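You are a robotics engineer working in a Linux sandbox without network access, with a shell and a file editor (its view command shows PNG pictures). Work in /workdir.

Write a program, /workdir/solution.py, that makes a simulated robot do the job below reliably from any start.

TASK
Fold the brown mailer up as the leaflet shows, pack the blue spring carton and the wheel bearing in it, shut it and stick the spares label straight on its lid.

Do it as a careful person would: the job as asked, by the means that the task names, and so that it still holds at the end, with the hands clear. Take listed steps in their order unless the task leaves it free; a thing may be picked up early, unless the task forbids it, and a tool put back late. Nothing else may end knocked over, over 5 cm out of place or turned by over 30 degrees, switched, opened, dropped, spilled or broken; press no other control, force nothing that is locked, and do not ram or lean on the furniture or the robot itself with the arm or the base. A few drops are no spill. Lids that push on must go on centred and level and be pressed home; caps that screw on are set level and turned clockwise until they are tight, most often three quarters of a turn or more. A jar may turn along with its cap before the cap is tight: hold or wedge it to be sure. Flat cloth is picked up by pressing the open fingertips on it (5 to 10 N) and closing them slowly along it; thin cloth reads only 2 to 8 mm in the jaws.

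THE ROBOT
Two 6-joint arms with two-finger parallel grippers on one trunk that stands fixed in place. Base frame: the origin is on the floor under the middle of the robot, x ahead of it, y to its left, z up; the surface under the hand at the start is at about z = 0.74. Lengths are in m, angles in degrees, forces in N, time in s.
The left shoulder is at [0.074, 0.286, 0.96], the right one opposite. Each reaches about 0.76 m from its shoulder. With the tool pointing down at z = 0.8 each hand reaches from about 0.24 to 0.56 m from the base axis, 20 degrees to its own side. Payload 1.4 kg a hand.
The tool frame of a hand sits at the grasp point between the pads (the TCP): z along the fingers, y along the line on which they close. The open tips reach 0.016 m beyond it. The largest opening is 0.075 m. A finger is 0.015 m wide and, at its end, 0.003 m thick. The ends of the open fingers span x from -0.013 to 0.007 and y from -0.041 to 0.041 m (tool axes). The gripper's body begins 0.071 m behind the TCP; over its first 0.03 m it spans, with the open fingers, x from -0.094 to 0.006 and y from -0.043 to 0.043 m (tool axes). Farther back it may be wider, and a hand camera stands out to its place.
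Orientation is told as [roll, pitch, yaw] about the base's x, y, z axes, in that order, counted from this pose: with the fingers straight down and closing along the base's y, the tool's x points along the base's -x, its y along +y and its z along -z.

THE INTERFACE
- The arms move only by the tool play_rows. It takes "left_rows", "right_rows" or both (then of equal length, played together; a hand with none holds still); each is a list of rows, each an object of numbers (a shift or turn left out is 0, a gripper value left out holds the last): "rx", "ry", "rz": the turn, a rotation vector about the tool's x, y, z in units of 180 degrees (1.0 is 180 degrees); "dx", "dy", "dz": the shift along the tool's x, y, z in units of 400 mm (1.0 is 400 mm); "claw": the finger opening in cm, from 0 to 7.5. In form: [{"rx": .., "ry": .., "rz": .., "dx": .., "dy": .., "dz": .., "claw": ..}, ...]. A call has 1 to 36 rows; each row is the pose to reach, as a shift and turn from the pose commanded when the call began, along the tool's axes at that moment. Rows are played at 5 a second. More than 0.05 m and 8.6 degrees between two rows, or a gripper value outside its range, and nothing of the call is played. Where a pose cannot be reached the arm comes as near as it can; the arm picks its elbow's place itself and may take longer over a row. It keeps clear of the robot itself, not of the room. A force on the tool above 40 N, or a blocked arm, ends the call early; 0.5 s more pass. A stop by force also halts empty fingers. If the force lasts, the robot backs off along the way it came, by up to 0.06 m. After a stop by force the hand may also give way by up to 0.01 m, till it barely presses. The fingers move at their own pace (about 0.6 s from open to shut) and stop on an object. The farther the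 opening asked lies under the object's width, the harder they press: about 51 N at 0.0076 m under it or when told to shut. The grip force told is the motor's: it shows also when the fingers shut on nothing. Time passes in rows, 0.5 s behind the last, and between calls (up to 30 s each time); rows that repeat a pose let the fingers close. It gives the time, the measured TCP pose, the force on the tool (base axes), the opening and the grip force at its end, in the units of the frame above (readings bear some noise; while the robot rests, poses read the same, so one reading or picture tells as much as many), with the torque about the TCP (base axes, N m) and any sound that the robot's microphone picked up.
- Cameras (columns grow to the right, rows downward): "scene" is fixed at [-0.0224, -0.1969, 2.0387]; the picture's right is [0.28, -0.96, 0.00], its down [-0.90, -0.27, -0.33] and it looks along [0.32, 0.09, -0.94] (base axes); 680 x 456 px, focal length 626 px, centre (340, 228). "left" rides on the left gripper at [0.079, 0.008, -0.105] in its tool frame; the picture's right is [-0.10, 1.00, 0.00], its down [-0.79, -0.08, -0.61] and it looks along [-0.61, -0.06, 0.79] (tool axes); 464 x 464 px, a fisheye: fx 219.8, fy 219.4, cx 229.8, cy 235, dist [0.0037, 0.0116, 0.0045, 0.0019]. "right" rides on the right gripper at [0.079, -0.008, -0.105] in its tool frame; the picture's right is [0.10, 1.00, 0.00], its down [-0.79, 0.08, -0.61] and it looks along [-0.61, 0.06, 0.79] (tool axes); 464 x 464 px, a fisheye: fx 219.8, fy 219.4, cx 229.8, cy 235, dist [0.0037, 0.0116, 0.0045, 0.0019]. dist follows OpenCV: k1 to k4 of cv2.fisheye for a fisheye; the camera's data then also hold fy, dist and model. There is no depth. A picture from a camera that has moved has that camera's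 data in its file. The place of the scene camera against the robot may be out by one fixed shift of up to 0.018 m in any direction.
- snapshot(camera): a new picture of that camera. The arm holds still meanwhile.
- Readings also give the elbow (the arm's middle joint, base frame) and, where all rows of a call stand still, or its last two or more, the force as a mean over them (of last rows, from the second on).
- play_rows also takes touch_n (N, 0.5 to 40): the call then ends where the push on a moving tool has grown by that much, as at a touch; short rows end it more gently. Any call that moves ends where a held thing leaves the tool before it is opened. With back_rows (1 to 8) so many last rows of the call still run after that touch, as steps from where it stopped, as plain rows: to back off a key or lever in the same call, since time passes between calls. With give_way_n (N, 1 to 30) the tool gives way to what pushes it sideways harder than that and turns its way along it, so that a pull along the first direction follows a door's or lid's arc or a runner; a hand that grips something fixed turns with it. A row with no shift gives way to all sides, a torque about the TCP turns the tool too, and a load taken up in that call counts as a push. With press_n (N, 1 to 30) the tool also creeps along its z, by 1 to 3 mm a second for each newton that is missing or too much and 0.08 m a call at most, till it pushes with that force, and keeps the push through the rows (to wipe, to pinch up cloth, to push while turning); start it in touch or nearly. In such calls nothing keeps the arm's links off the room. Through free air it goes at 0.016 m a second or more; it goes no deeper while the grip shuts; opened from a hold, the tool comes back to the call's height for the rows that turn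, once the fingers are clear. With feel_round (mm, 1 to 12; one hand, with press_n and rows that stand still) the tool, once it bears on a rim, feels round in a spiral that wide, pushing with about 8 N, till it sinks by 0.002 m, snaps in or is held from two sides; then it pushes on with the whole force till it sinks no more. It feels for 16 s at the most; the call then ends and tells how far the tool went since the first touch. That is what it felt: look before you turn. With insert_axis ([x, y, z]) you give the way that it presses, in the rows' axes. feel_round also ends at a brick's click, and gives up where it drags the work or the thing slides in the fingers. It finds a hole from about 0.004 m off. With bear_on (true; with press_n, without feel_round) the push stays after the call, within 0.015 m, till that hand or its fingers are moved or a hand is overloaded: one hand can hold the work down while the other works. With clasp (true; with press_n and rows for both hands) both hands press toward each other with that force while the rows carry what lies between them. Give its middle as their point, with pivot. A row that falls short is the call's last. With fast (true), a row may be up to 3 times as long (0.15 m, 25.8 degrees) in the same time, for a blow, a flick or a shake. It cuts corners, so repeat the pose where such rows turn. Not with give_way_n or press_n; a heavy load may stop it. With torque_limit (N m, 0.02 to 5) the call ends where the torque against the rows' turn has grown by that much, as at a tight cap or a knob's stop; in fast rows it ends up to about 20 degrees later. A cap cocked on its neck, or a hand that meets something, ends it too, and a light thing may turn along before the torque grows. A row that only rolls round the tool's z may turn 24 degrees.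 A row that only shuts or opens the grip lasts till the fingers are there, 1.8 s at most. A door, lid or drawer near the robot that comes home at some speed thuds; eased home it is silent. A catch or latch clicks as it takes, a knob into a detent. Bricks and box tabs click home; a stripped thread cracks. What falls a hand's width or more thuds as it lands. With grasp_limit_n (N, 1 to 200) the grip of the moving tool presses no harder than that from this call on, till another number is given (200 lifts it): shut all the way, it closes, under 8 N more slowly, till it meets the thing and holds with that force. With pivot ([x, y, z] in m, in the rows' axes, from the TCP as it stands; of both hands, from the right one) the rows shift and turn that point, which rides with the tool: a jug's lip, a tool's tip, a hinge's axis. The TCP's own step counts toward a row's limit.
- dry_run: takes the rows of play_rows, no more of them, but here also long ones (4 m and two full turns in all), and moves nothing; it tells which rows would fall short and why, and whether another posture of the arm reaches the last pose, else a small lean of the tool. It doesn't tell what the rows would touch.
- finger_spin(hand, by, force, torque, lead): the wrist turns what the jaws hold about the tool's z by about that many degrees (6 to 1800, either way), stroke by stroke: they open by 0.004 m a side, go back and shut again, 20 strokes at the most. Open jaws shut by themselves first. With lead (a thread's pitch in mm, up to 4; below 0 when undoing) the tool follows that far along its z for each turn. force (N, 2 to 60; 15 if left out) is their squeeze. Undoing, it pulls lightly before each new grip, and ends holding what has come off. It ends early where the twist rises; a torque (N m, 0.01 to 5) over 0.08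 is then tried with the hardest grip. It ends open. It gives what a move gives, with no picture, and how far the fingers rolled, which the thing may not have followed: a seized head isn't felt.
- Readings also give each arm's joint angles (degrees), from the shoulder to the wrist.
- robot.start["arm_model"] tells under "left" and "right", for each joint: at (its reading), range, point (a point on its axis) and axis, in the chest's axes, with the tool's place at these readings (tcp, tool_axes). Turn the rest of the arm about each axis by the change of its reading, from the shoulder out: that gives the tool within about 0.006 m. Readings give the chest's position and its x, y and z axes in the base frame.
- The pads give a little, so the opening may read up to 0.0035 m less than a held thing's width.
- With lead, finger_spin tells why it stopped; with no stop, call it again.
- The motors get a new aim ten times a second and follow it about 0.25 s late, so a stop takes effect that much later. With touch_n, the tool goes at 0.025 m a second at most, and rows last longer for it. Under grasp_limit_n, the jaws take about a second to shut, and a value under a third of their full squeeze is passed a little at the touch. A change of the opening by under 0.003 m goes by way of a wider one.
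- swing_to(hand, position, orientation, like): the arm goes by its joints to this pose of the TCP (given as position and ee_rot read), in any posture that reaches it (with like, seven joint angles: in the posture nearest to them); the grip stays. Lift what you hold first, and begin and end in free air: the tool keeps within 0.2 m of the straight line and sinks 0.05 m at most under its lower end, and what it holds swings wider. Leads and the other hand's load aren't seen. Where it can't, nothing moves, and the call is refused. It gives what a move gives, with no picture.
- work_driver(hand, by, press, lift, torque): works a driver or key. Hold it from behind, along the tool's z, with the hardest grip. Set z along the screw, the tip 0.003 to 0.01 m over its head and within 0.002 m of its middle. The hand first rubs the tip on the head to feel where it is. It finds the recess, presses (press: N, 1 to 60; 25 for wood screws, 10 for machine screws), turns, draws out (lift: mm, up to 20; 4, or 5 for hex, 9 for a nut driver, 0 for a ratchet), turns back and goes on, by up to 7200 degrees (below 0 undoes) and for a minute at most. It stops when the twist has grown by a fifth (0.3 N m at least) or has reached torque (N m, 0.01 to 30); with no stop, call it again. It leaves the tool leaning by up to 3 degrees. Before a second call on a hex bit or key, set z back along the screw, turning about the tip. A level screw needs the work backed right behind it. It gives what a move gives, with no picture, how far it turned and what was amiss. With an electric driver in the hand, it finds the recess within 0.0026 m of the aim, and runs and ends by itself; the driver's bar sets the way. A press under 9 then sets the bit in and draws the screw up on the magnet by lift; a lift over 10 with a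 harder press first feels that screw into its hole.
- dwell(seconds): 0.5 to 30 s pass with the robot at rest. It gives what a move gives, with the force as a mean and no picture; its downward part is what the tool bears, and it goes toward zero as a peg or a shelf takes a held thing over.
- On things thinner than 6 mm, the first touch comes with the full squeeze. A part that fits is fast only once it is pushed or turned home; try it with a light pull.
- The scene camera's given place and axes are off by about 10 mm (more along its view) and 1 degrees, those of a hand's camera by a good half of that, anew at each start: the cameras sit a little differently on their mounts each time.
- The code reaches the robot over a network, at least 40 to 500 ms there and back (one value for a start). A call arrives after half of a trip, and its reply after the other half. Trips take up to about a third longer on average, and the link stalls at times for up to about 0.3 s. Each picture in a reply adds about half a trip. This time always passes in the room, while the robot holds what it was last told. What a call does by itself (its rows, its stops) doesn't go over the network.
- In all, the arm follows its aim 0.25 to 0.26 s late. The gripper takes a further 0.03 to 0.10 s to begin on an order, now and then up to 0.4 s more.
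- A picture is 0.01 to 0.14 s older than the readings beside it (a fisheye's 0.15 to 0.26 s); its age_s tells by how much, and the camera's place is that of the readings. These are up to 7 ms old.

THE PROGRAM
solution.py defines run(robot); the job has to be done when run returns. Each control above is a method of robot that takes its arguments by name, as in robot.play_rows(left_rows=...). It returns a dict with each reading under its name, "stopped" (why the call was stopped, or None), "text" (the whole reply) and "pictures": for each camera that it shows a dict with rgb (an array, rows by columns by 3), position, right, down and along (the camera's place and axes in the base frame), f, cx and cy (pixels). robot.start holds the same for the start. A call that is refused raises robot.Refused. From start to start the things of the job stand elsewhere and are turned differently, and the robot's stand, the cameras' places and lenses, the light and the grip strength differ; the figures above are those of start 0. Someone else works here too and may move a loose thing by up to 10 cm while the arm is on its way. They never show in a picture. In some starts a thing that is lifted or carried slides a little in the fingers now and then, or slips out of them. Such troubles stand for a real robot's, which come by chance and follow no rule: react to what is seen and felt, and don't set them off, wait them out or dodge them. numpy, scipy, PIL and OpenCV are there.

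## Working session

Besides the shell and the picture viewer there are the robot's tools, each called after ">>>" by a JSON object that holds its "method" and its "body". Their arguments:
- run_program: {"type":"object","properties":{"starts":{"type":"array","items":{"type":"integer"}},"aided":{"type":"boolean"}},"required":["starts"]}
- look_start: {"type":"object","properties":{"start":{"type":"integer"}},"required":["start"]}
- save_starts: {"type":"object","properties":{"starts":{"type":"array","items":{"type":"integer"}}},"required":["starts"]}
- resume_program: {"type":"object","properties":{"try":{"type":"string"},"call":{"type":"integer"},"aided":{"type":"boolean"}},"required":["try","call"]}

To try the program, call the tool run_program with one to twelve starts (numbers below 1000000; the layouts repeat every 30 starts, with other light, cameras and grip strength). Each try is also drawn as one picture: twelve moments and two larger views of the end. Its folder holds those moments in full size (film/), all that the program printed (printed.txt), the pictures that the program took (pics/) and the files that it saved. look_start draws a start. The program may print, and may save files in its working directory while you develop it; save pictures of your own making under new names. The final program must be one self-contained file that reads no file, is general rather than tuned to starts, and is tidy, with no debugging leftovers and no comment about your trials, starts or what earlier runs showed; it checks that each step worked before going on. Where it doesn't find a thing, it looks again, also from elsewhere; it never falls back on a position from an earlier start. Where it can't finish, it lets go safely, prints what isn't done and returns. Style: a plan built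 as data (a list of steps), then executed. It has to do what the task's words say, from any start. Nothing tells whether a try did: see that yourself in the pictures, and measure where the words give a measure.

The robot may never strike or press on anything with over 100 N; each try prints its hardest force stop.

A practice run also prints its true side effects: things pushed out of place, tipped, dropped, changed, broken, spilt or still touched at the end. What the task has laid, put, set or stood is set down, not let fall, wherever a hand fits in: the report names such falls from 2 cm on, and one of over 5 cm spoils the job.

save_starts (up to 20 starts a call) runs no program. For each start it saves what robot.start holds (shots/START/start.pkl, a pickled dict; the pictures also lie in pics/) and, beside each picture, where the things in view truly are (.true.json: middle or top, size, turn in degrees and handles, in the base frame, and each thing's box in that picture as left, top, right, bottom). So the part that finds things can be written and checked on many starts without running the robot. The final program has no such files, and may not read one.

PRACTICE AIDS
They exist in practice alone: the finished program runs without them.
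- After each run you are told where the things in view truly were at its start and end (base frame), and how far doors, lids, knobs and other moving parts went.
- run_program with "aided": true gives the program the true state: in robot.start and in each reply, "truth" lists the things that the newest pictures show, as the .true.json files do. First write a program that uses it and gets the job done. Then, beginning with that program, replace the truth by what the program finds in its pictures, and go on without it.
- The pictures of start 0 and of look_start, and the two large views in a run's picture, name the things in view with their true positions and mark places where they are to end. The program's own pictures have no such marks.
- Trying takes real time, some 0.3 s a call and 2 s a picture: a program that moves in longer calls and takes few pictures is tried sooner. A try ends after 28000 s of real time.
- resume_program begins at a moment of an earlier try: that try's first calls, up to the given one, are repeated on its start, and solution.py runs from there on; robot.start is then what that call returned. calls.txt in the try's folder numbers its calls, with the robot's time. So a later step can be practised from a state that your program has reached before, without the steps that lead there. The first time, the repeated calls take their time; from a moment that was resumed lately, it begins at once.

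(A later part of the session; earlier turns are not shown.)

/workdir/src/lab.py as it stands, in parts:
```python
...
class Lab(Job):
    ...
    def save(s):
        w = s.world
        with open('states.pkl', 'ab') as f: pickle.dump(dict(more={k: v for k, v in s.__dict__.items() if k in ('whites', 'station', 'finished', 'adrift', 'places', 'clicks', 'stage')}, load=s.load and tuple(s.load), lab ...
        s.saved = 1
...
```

View /workdir/v/a.png

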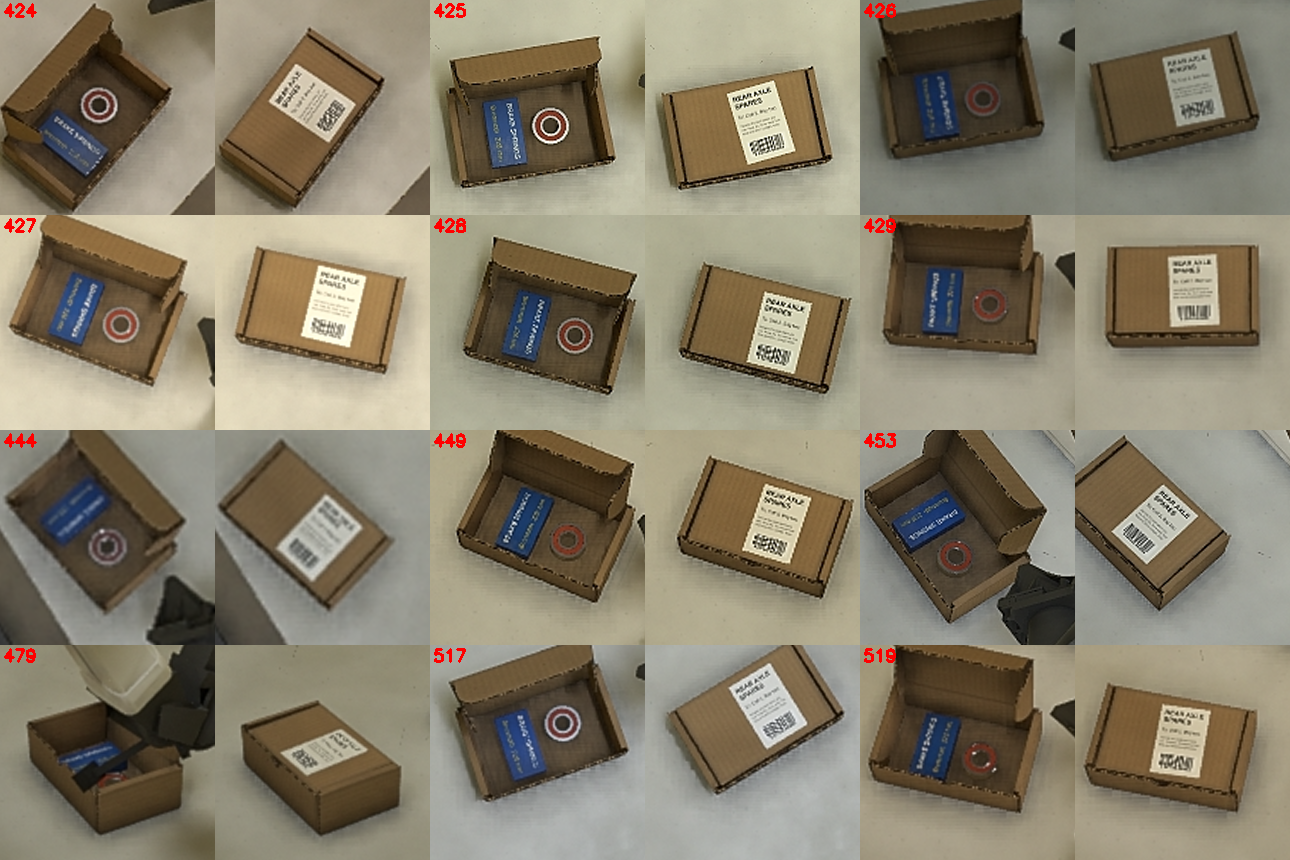

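```bash
cd /workdir && grep -n "def .*label\|def .*feeder" solution.py; sed -n '/def take_label/,/^class \|^def /p' solution.py | head -330
```

```text
1403:def dabbing(label, yaw, x, y, height, press=0.0):
1416:def shoved(feeder, shove, share=1.0):
1422:def shoving(feeder, shove, off=0.0, height=0.0, push=0.0):
1432:    def __init__(self, label, stance):
2799:    def label_way(self, box, least=0.002):
2827:    def label_room(self, least):
2832:    def label_within_reach(self):
2835:    def turn_feeder(self):
2863:    def label_goal(self):
2866:    def has_label(self):
2869:    def take_label(self):
2903:    def lay_label(self):
2933:    def is_straight(self, label, limits):
2937:    def press_label(self):
2952:    def inspect_label(self):
    def take_label(self):
        """Pinch the label's free end and pull it off the feeder."""
        def spots():
            return Tab(self.things["feeder"].pose, way.stance).taking(way.take)

        way = need(self.label_way(self.world.box(), -0.008)[0], "no hand can carry the label to the lid")
        side = way.stance.side
        self.park(other(side))
        self.arrive(side, lambda: spots()[0], "feeder")
        self.move(side, spots()[1:2], 0.015, rest=2)
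        shot = self.look(side)
        if shot.pose[2, 3] > self.things["feeder"].pose[2, 3] + 0.05:
            self.see("feeder", shot)
        self.trace(side, spots()[3:4], self.trace(side, spots()[1:3]))
        self.move(side, spots()[4:5], rest=5, grasp_limit_n=200)
        self.move(side, spots()[5:], 0.008)
        self.label = way.stance
        self.go(side, Tab(self.label_goal(), way.stance).laying(way.lay)[0])
        shot = self.look("scene")
        if sample(shot.evidence("dark"), shot.project(carry(self.things["feeder"].pose, disc(0.02, 0)))[None]).mean() < -0.4:
            self.label = None

    def dab(self, side, yaw, place, stay=False):
        """Press the shut fingers on a point of the lid, given from the middle of the label's place."""
        def spot(height, press=0.0):
            return dabbing(self.label_goal(), yaw, *place, height, press)

        if apart(self.tool(side), spot(0).pose)[0] > 0.1:
            self.arrive(side, lambda: spot(35))
        self.move(side, [spot(14)], 0.012, rest=0)
        self.move(side, [spot(0), spot(0, 5)], 0.005, rest=2)
        if not stay:
            self.move(side, [spot(0), spot(14)], 0.012, rest=0)

    def lay_label(self):
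        """Lay the label on the lid and pin it with the other hand; while it lies askew, peel it off and lay it anew."""
        def spots():
            return Tab(self.label_goal() @ correction, way.stance).laying(way.lay)

        way, correction = need(self.label_way(self.world.box(), -0.015)[0], "no hand can lay the label on the lid"), frame()
        side, mate = way.stance.side, other(way.stance.side)
        for attempt in range(3):
            self.arrive(side, lambda: spots()[0])
            way_down = spots()
            self.trace(side, way_down[2:3], self.trace(side, way_down[1:2] * 3))
            self.arrive(mate, lambda: dabbing(self.label_goal(), way.yaw, *DABS[0], 35))
            found = locate(self.look(mate), LOOKS["label's far end"], self.label_goal(), 0.025)
            if attempt == 2 or found.agreement < 0.6 or self.is_straight(found.pose, AIMED_WITHIN):
                break
            correction = inverse(found.pose) @ self.label_goal() @ correction
            self.dab(mate, way.yaw, (SIGN[mate] * 45, 24), stay=True)
            self.move(side, way_down[1::-1], 0.006)
            self.move(mate, [self.shifted(mate, 30)], 0.012)
            self.park(mate)
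            self.world.loosen_box(0.003, 1.5)
        self.dab(mate, way.yaw, DABS[0], stay=True)
        self.insist(side, way_down[3:4], rest=4)
        self.label = None
        self.finished.add("label")
        self.insist(side, way_down[4:], 0.006, rest=0)
        self.move(mate, [self.shifted(mate, 20)], 0.012, rest=0)
        self.park(side)
        self.world.loosen_box(0.003, 1.5)

    def is_straight(self, label, limits):
        off = inverse(self.label_goal()) @ label
        return np.less(np.abs((*off[:2, 3], heading(off))), limits).all()

    def press_label(self):
        """Dab the whole label down, from its middle outward."""
        def judge(way, least):
            return self.margin(way[0], [dabbing(self.label_goal(), way[1], *place, 0, 5) for place in DABS], None, least)

        self.look("scene")
        sides = sorted(SIDES, key=lambda side: apart(self.tool(side), self.label_goal())[0])
        side, yaw = self.choose([(side, yaw) for side in sides for yaw in DAB_YAWS[side]], judge, 0.012, -1)
        self.park(other(side))
        for place in DABS[1:]:
            self.dab(side, yaw, place)
        self.move(side, [self.shifted(side, 30)])
        self.park(side)
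        self.finished.add("pressing")

    def inspect_label(self):
        found = locate(self.look("scene"), LOOKS["label"], self.label_goal(), 0.03)
        if found.agreement > 0.7 and self.is_straight(found.pose, GOOD_WITHIN):
            self.finished.add("inspection")


# -------------------------------------------------------------------- the plan

Step = namedtuple("Step", "words action check panels", defaults=[()])
TRIES = 4

ASIDE = [Step(f"get the {name} out of the way", (Job.put_aside, name), (Job.is_aside, name)) for name in ITEMS]
FEEDER_TURNED = Step("turn the feeder till a hand can take its label", (Job.turn_feeder,), (Job.label_within_reach,))
PRESENT = Step("bring the mailer to where it can be shut", (Job.present_for_packing,), (Job.is_at, "packing"))


def folding(words, action, panel, angle, *others):
```

```bash
cd /workdir && tail -75 runs/078_start425/calls.txt | cut -c1-160; ls runs/078_start425/pics | grep png | tail -16; ls runs/077_start419/pics | grep png | tail -50 | tr '\n' ' '
```

```text
402 958.6 s play_rows
403 961.9 s play_rows
404 965.6 s play_rows
405 968.7 s play_rows
406 969.0 s snapshot
407 974.0 s play_rows
408 978.4 s play_rows
409 978.7 s snapshot
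410 983.5 s play_rows
411 983.8 s snapshot
412 987.2 s play_rows
413 987.5 s snapshot
414 989.9 s play_rows
415 992.0 s play_rows
416 993.8 s play_rows
417 995.9 s play_rows
418 999.5 s play_rows
419 1002.0 s play_rows
420 1002.4 s snapshot
421 1004.2 s play_rows
422 1004.5 s snapshot
423 1006.9 s play_rows
424 1008.3 s play_rows
425 1009.8 s play_rows
426 1012.8 s play_rows
427 1017.9 s play_rows
428 1018.3 s snapshot
429 1019.1 s snapshot
430 1021.4 s play_rows
431 1024.3 s play_rows
432 1028.1 s play_rows
433 1030.1 s play_rows
434 1034.9 s play_rows
435 1036.4 s play_rows
436 1036.8 s snapshot
437 1039.1 s play_rows
438 1040.6 s play_rows
439 1042.1 s play_rows
440 1045.2 s play_rows
441 1050.3 s play_rows
442 1050.6 s snapshot
443 1051.3 s snapshot
444 1052.9 s play_rows
445 1055.8 s play_rows
446 1057.6 s play_rows
447 1059.1 s play_rows
448 1060.6 s play_rows
449 1062.4 s play_rows
450 1064.1 s play_rows
451 1070.7 s play_rows
452 1071.1 s snapshot
453 1072.8 s play_rows
454 1075.7 s play_rows
455 1077.3 s play_rows
456 1078.6 s play_rows
457 1081.4 s play_rows
458 1083.1 s play_rows
459 1084.4 s play_rows
460 1087.2 s play_rows
461 1088.9 s play_rows
462 1090.1 s play_rows
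463 1093.0 s play_rows
464 1094.6 s play_rows
465 1096.3 s play_rows
466 1099.2 s play_rows
467 1100.8 s play_rows
468 1103.1 s play_rows
469 1106.2 s play_rows
470 1108.0 s play_rows
471 1109.7 s play_rows
472 1112.5 s play_rows
473 1114.2 s play_rows
474 1115.4 s play_rows
475 1120.2 s play_rows
476 1120.5 s snapshot
435_right.png
438_right.png
441_right.png
449_right.png
452_scene.png
454_right.png
456_right.png
463_scene.png
465_right.png
471_left.png
472_left.png
479_right.png
485_left.png
486_left.png
496_scene.png
520_scene.png
377_scene.png 379_left.png 381_left.png 386_left.png 388_left.png 394_left.png 395_scene.png 397_scene.png 399_left.png 401_scene.png 403_right.png 408_scene.png 410_left.png 420_left.png 427_right.png 430_left.png 435_scene.png 437_right.png 447_right.png 451_scene.png 453_right.png 460_right.png 462_left.png 469_right.png 471_right.png 474_right.png 477_right.png 480_right.png 484_right.png 487_right.png 495_right.png 498_scene.png 500_right.png 502_right.png 509_scene.png 511_right.png 517_left.png 518_left.png 527_scene.png 551_scene.png 552_scene.png 553_scene.png 554_scene.png 555_scene.png 556_scene.png 557_scene.png 558_scene.png 559_scene.png 560_scene.png 561_scene.png 
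```

```bash
cd /workdir && ls runs/078_start425/pics | grep png | tail -30 | tr '\n' ' '; grep -n "AIMED_WITHIN\|GOOD_WITHIN\|^DABS\|DAB_YAWS" solution.py; sed -n 1395,1480p solution.py; sed -n 2795,2868p solution.py; sed -n '/^def locate/,/^def \|^class /p' solution.py
```

```text
374_left.png 380_right.png 383_left.png 388_scene.png 390_right.png 400_right.png 405_scene.png 407_right.png 414_right.png 416_left.png 423_right.png 425_right.png 428_right.png 432_right.png 435_right.png 438_right.png 441_right.png 449_right.png 452_scene.png 454_right.png 456_right.png 463_scene.png 465_right.png 471_left.png 472_left.png 479_right.png 485_left.png 486_left.png 496_scene.png 520_scene.png 2592:DABS = ((-8, 24), (0, 2), (0, -17), (0, -36), (-20, -36), (20, -36), (20, 36), (-20, 36))
2594:DAB_YAWS = {"left": (-20, -45, 10), "right": (195, 220, 165)}
2595:AIMED_WITHIN, GOOD_WITHIN = (0.011, 0.0065, 4.5), (0.015, 0.011, 6.0)
2824:        ways = [LabelWay(stance, *leans, yaw) for leans in LABEL_LEANS for stance in stances for yaw in DAB_YAWS[other(stance.side)]]
2916:            if attempt == 2 or found.agreement < 0.6 or self.is_straight(found.pose, AIMED_WITHIN):
2944:        side, yaw = self.choose([(side, yaw) for side in sides for yaw in DAB_YAWS[side]], judge, 0.012, -1)
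2954:        if found.agreement > 0.7 and self.is_straight(found.pose, GOOD_WITHIN):
                                  dict(zip(LID_PANELS, (90, lid, np.interp(lid, (70, 90), (100, 88))))), LID_PANELS[1:])


def backing(box, stance, off=0.0, height=0.0, press=0.0):
    """The open hand behind the back wall, with its fingertips on the table."""
    return Site(box, stance).spot(BACKING + off, height, -2, -1, 74, (0, -press), 74, touch=("back wall", "lid"))


def dabbing(label, yaw, x, y, height, press=0.0):
    """The shut fingers on a point of the label (mm from its middle)."""
    axes, point = attitude(heading(label) + yaw, -35), np.array([0.005, 0, TIP])
    return Spot(frame(axes, carry(label, np.array([x, y, height]) / 1000) - axes @ point), point, -press * UP, 0, touch=("lid",))


def grip_on(name, yaw, pitch, short=0.0, roll=0.0):
    """The hand's pose in an item's frame, perhaps short of its middle and leaning to one side."""
    axes = turn(UP, yaw) @ turn((1, 0, 0), roll) @ attitude(0, pitch)
    low = 0.0035 + 0.035 * abs(cos_sin(roll)[1]) - ITEMS[name][2] / 2
    return frame(axes, low * UP - axes @ (0.004, 0, TIP) + axes[:, 0] * (1, 1, 0) * (0.004 + short))


def shoved(feeder, shove, share=1.0):
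    """Where the feeder lies after this share of a push beside one of its corners."""
    pole = carry(frame(turn(UP, shove.face), FEEDER_MIDDLE), (-0.12 * shove.corner, 0, 0))
    return feeder @ about(UP, pole, shove.corner * shove.angle * share)


def shoving(feeder, shove, off=0.0, height=0.0, push=0.0):
    """The shut fingertips low against one side of the feeder."""
    face, axes = feeder @ frame(turn(UP, shove.face), FEEDER_MIDDLE), turn((1, 0, 0), 30) @ attitude(shove.yaw)
    tip, point = np.array([44 * shove.corner, -63 - off, height - 10]) / 1000, np.array([0.003, 0, TIP])
    return Spot(face @ frame(axes, tip - axes @ point), point, push * face[:3, 1], 0, touch=("feeder",))


class Tab(Site):
    """Spots at the free end of the label: u outward from that end and z over the label, in mm."""

    def __init__(self, label, stance):
        self.box, self.stance = None, stance
        across = np.array([0.0, -stance.flip, 0.0])
        self.frame = label @ frame(np.c_[np.cross(across, UP), across, UP], (0, -LABEL[1] / 2, 0))

    def taking(self, lean):
        """From the free air in front of the feeder, round the label's end, and off with it."""
        cos = cos_sin(lean)[0]
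        way = ((25, 90, 30), (22, 22 * cos, 30), (2, 2, 30), (-2.5 - 15 * cos, 0, 30), (-8, 7, 0), (0, 14, 0), (15, 34, 0), (25, 90, 0))
        return [self.spot(u, z, lean, claw=claw, touch=("feeder",) if u < 5 else None) for u, z, claw in way]

    def laying(self, lean):
        """Down till the label's far half lies on the lid, and away from its end."""
        way = ((-14, 90, 0), (-14, 68, 0), (-14, 17, 0), (-14, 19, 16), (1, 21, 16), (14, 26, 16), (42, 36, 16))
        return [self.spot(u, z, lean, claw=claw, touch=("lid",)) for u, z, claw in way]


# ------------------------------------------------ pushing the flat blank into place

BALANCE, FRICTION_RADIUS = np.array([0.0, 0.049, 0.0]), 0.14
STROKE = np.arange(0.0, 0.201, 0.02)
SLIDE_PRESS = 2.3


def planar(points):
    return points[..., 0] + 1j * points[..., 1]


def spatial(points, height=TABLE):
    return np.stack([points.real, points.imag, np.full(np.shape(points), height)], -1)


def push_points():
    """Points on the blank's free edges with room for a fingertip, each with its inward direction."""
    for panel, outline in enumerate(BLANK.outlines):
        ends = planar(outline)
        for a, b in zip(ends, np.roll(ends, -1)):
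            way, count = (b - a) / abs(b - a), int(abs(b - a) / 0.03 + 0.2)
            for point, inward in product(a + (b - a) * (np.arange(count) + 0.5) / max(count, 1), (1j * way, -1j * way)):
                before = point - inward * np.add.outer((0.003, 0.012, 0.024), (-0.009j, 0.009j))
                if (BLANK.panel_at(spatial(before)) < 0).all():
                    yield panel, point - planar(BALANCE), inward


class Stroke:
    """A fingertip's path along with the blank's motion, all from the blank's point of balance and in its axes."""

    def __init__(self, panel, point, inward, slant):
        force = inward * np.exp(1j * np.radians(slant))
            self.park(side)
        if self.inspect("scene", "lid").fit.share < 0.82:
            self.give_up_lid("the mailer doesn't look shut")

    def label_way(self, box, least=0.002):
        """How one hand can both take the label and lay it on the mailer, and how the other one dabs it."""
        def on_box(spots):
            for spot in spots:
                spot.box = box
            return assuming(spots, SHUT)

        @cache
        def taking(stance, lean):
            return (1.0, "") if self.label else self.margin(stance.side, Tab(self.things["feeder"].pose, stance).taking(lean), None, least)

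        @cache
        def laying(stance, lean):
            return self.margin(stance.side, on_box(Tab(goal, stance).laying(lean)), None, least)

        def judge(way, least):
            side = way.stance.side
            dabs = on_box([dabbing(goal, way.yaw, *DABS[0], height, 5 * (height == 0)) for height in (0, 25)])
            lying = on_box(Tab(goal, way.stance).laying(way.lay))[2:]
            return self.worst(least, lambda: taking(way.stance, way.take), lambda: laying(way.stance, way.lay),
                              lambda: self.margin(other(side), dabs, self.balls_at(side, lying[0]), least),
                              lambda: self.margin(side, lying[1:], self.balls_at(other(side), dabs[0]), least))

        goal = box @ frame(None, LABEL_PLACE)
        stances = [self.label] if self.label else self.stances("label", (0, 15, -15, 30, -30, 45, -45, 60, -60), sides=SIDES[::-1])
        ways = [LabelWay(stance, *leans, yaw) for leans in LABEL_LEANS for stance in stances for yaw in DAB_YAWS[other(stance.side)]]
        return self.choose(ways, judge, 0.008, least), self.chosen

    def label_room(self, least):
        """The room for carrying the label to where the mailer is, or is going to be, shut."""
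        boxes = [self.places["packing"]] if "packing" in self.places else [placed(*p) for p in PACKING_PLACES[:2]]
        return max(self.label_way(box, least)[1] for box in boxes)

    def label_within_reach(self):
        return self.has_label() or self.label_room(-0.004)[0] > -0.004

    def turn_feeder(self):
        """Turn the feeder a little by a push beside one corner, so that a hand fits in front of it."""
        def judge(shove, least):
            goal = shoved(feeder, shove)
            if np.greater(apart(Block("feeder", goal).body, origin), (0.038, 22)).any():
                return -1.0, "too far"
            room = self.margin(shove.side, [shoving(feeder, shove, 14, 85), shoving(feeder, shove, push=5)], None, least)
            with self.without("feeder"):
                self.things["feeder"] = Block("feeder", goal)
                return self.worst(least, lambda: room, lambda: self.margin(shove.side, [shoving(goal, shove, push=15)], None, least),
                                  lambda: self.label_room(least))

        feeder, origin = self.things["feeder"].pose, self.places.setdefault("feeder", self.things["feeder"].body)
        shove = need(self.choose(SHOVES, judge, 0.006, -0.002), "no hand can get at the label")
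        side = shove.side
        self.let_go()
        self.park(other(side))
        self.arrive(side, lambda: shoving(self.things["feeder"].pose, shove, 14, 85), "feeder")
        feeder, push = self.things["feeder"].pose, 8.0
        self.move(side, [shoving(feeder, shove, 14)], 0.012)
        for share in (0, 0.3, 0.5, 0.7, 0.85, 1, 1, 1):
            spot = shoving(shoved(feeder, shove, share), shove, push=push)
            self.move(side, [spot], 0.006, 3, 2)
            push = np.clip(push + 300 * (spot.pose[:3, 3] - self.tool(side)[:3, 3]) @ unit(spot.force), 1, 25)
        self.move(side, [shoving(shoved(feeder, shove), shove, 14, height) for height in (0, 85)], 0.012)
        self.park(side)
        self.search("feeder")

    def label_goal(self):
        return self.world.box() @ frame(None, LABEL_PLACE)

    def has_label(self):
        return self.label is not None or "label" in self.finished

def locate(shot, looks, pose, reach, swing=None, rounds=3):
    """Search for a thing, from coarse to fine."""
    size = max(np.linalg.norm(points[:, :2], axis=1).max() for points, _ in looks.parts)
    swing, cell = looks.swing if swing is None else min(swing, looks.swing), looks.cell
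    for _ in range(rounds):
        step = np.degrees(1.5 * cell / size)
        found = match(shot, looks, pose, reach, steps(-swing, swing, step), cell)
        pose, reach, swing, cell = found.pose, 3 * cell, min(swing, 1.2 * step), cell / 2.5
    return found


# ------------------------------------------------------------ room for the arms

def hand_balls():
```

```bash
cd /workdir; cat mk.sh final.sh; ls; ls src
```

```text
MODS="core tips mailer world sight find clear rig spots push moves opening job close plan lab"
cd /workdir; for m in $MODS "$@"; do cat src/$m.py; done > solution.py; python -m py_compile solution.py
cd /workdir; for m in core tips mailer world sight find clear rig spots push moves opening job close plan main; do cat src/$m.py; done > solution.py; python -m py_compile solution.py
__pycache__
e1.py
e10.py
e2.py
e3.py
e4.py
e5.py
e6.py
e7.py
e8.py
e9.py
ends.py
env.py
fake.py
final.sh
fr.py
geo.py
hist.py
lg.py
mk.sh
mont.py
notes.txt
off.py
old
ov.py
pics
pics.py
rs.py
runs
shots
sm.sh
solution.py
src
start0
sub.py
t_a.py
t_b.py
t_c.py
t_c0.py
t_cal.py
t_cal2.py
t_d.py
t_ekf.py
t_hand.py
t_kp.py
t_lay.py
t_rect.py
t_tip.py
t_ws.py
unused.py
v
clear.py
close.py
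core.py
exp.py
find.py
flat0.py
job.py
lab.py
mailer.py
main.py
moves.py
moves0.py
opening.py
plan.py
push.py
res.py
rig.py
rig0.py
sight.py
spots.py
tips.py
world.py
x0.py
x1.py
x10.py
x11.py
x12.py
x13.py
x14.py
x15.py
x16.py
x17.py
x2.py
x3.py
x4.py
x5.py
x6.py
x7.py
x8.py
x9.py
y1.py
y2.py
y3.py
y4.py
z1.py
z2.py
z3.py
z4.py
z5.py
z6.py
z7.py
z8.py
z9.py
```

```bash
cd /workdir && python - <<'E'
from PIL import Image
import cv2,numpy as np
def m(L,out,cols):
    T=[]
    for p in L:
        im=np.array(Image.open(p).convert('RGB'))
        if 'scene' in p: im=cv2.resize(im,(692,464))[:,114:578]
        im=np.ascontiguousarray(im); cv2.putText(im,p.split('start')[1].replace('/pics/',' '),(3,16),0,.55,(255,0,0),2); T.append(im)
    while len(T)%cols: T.append(T[0]*0)
    Image.fromarray(np.vstack([np.hstack(T[i:i+cols]) for i in range(0,len(T),cols)])).save(out)
a='runs/078_start425/pics/'; b='runs/077_start419/pics/'
m([a+x+'.png' for x in ('465_right','472_left','486_left','496_scene')]+[b+x+'.png' for x in ('410_left','420_left','427_right','430_left')],'v/a.png',4)
E
```

```text
(no output)
```

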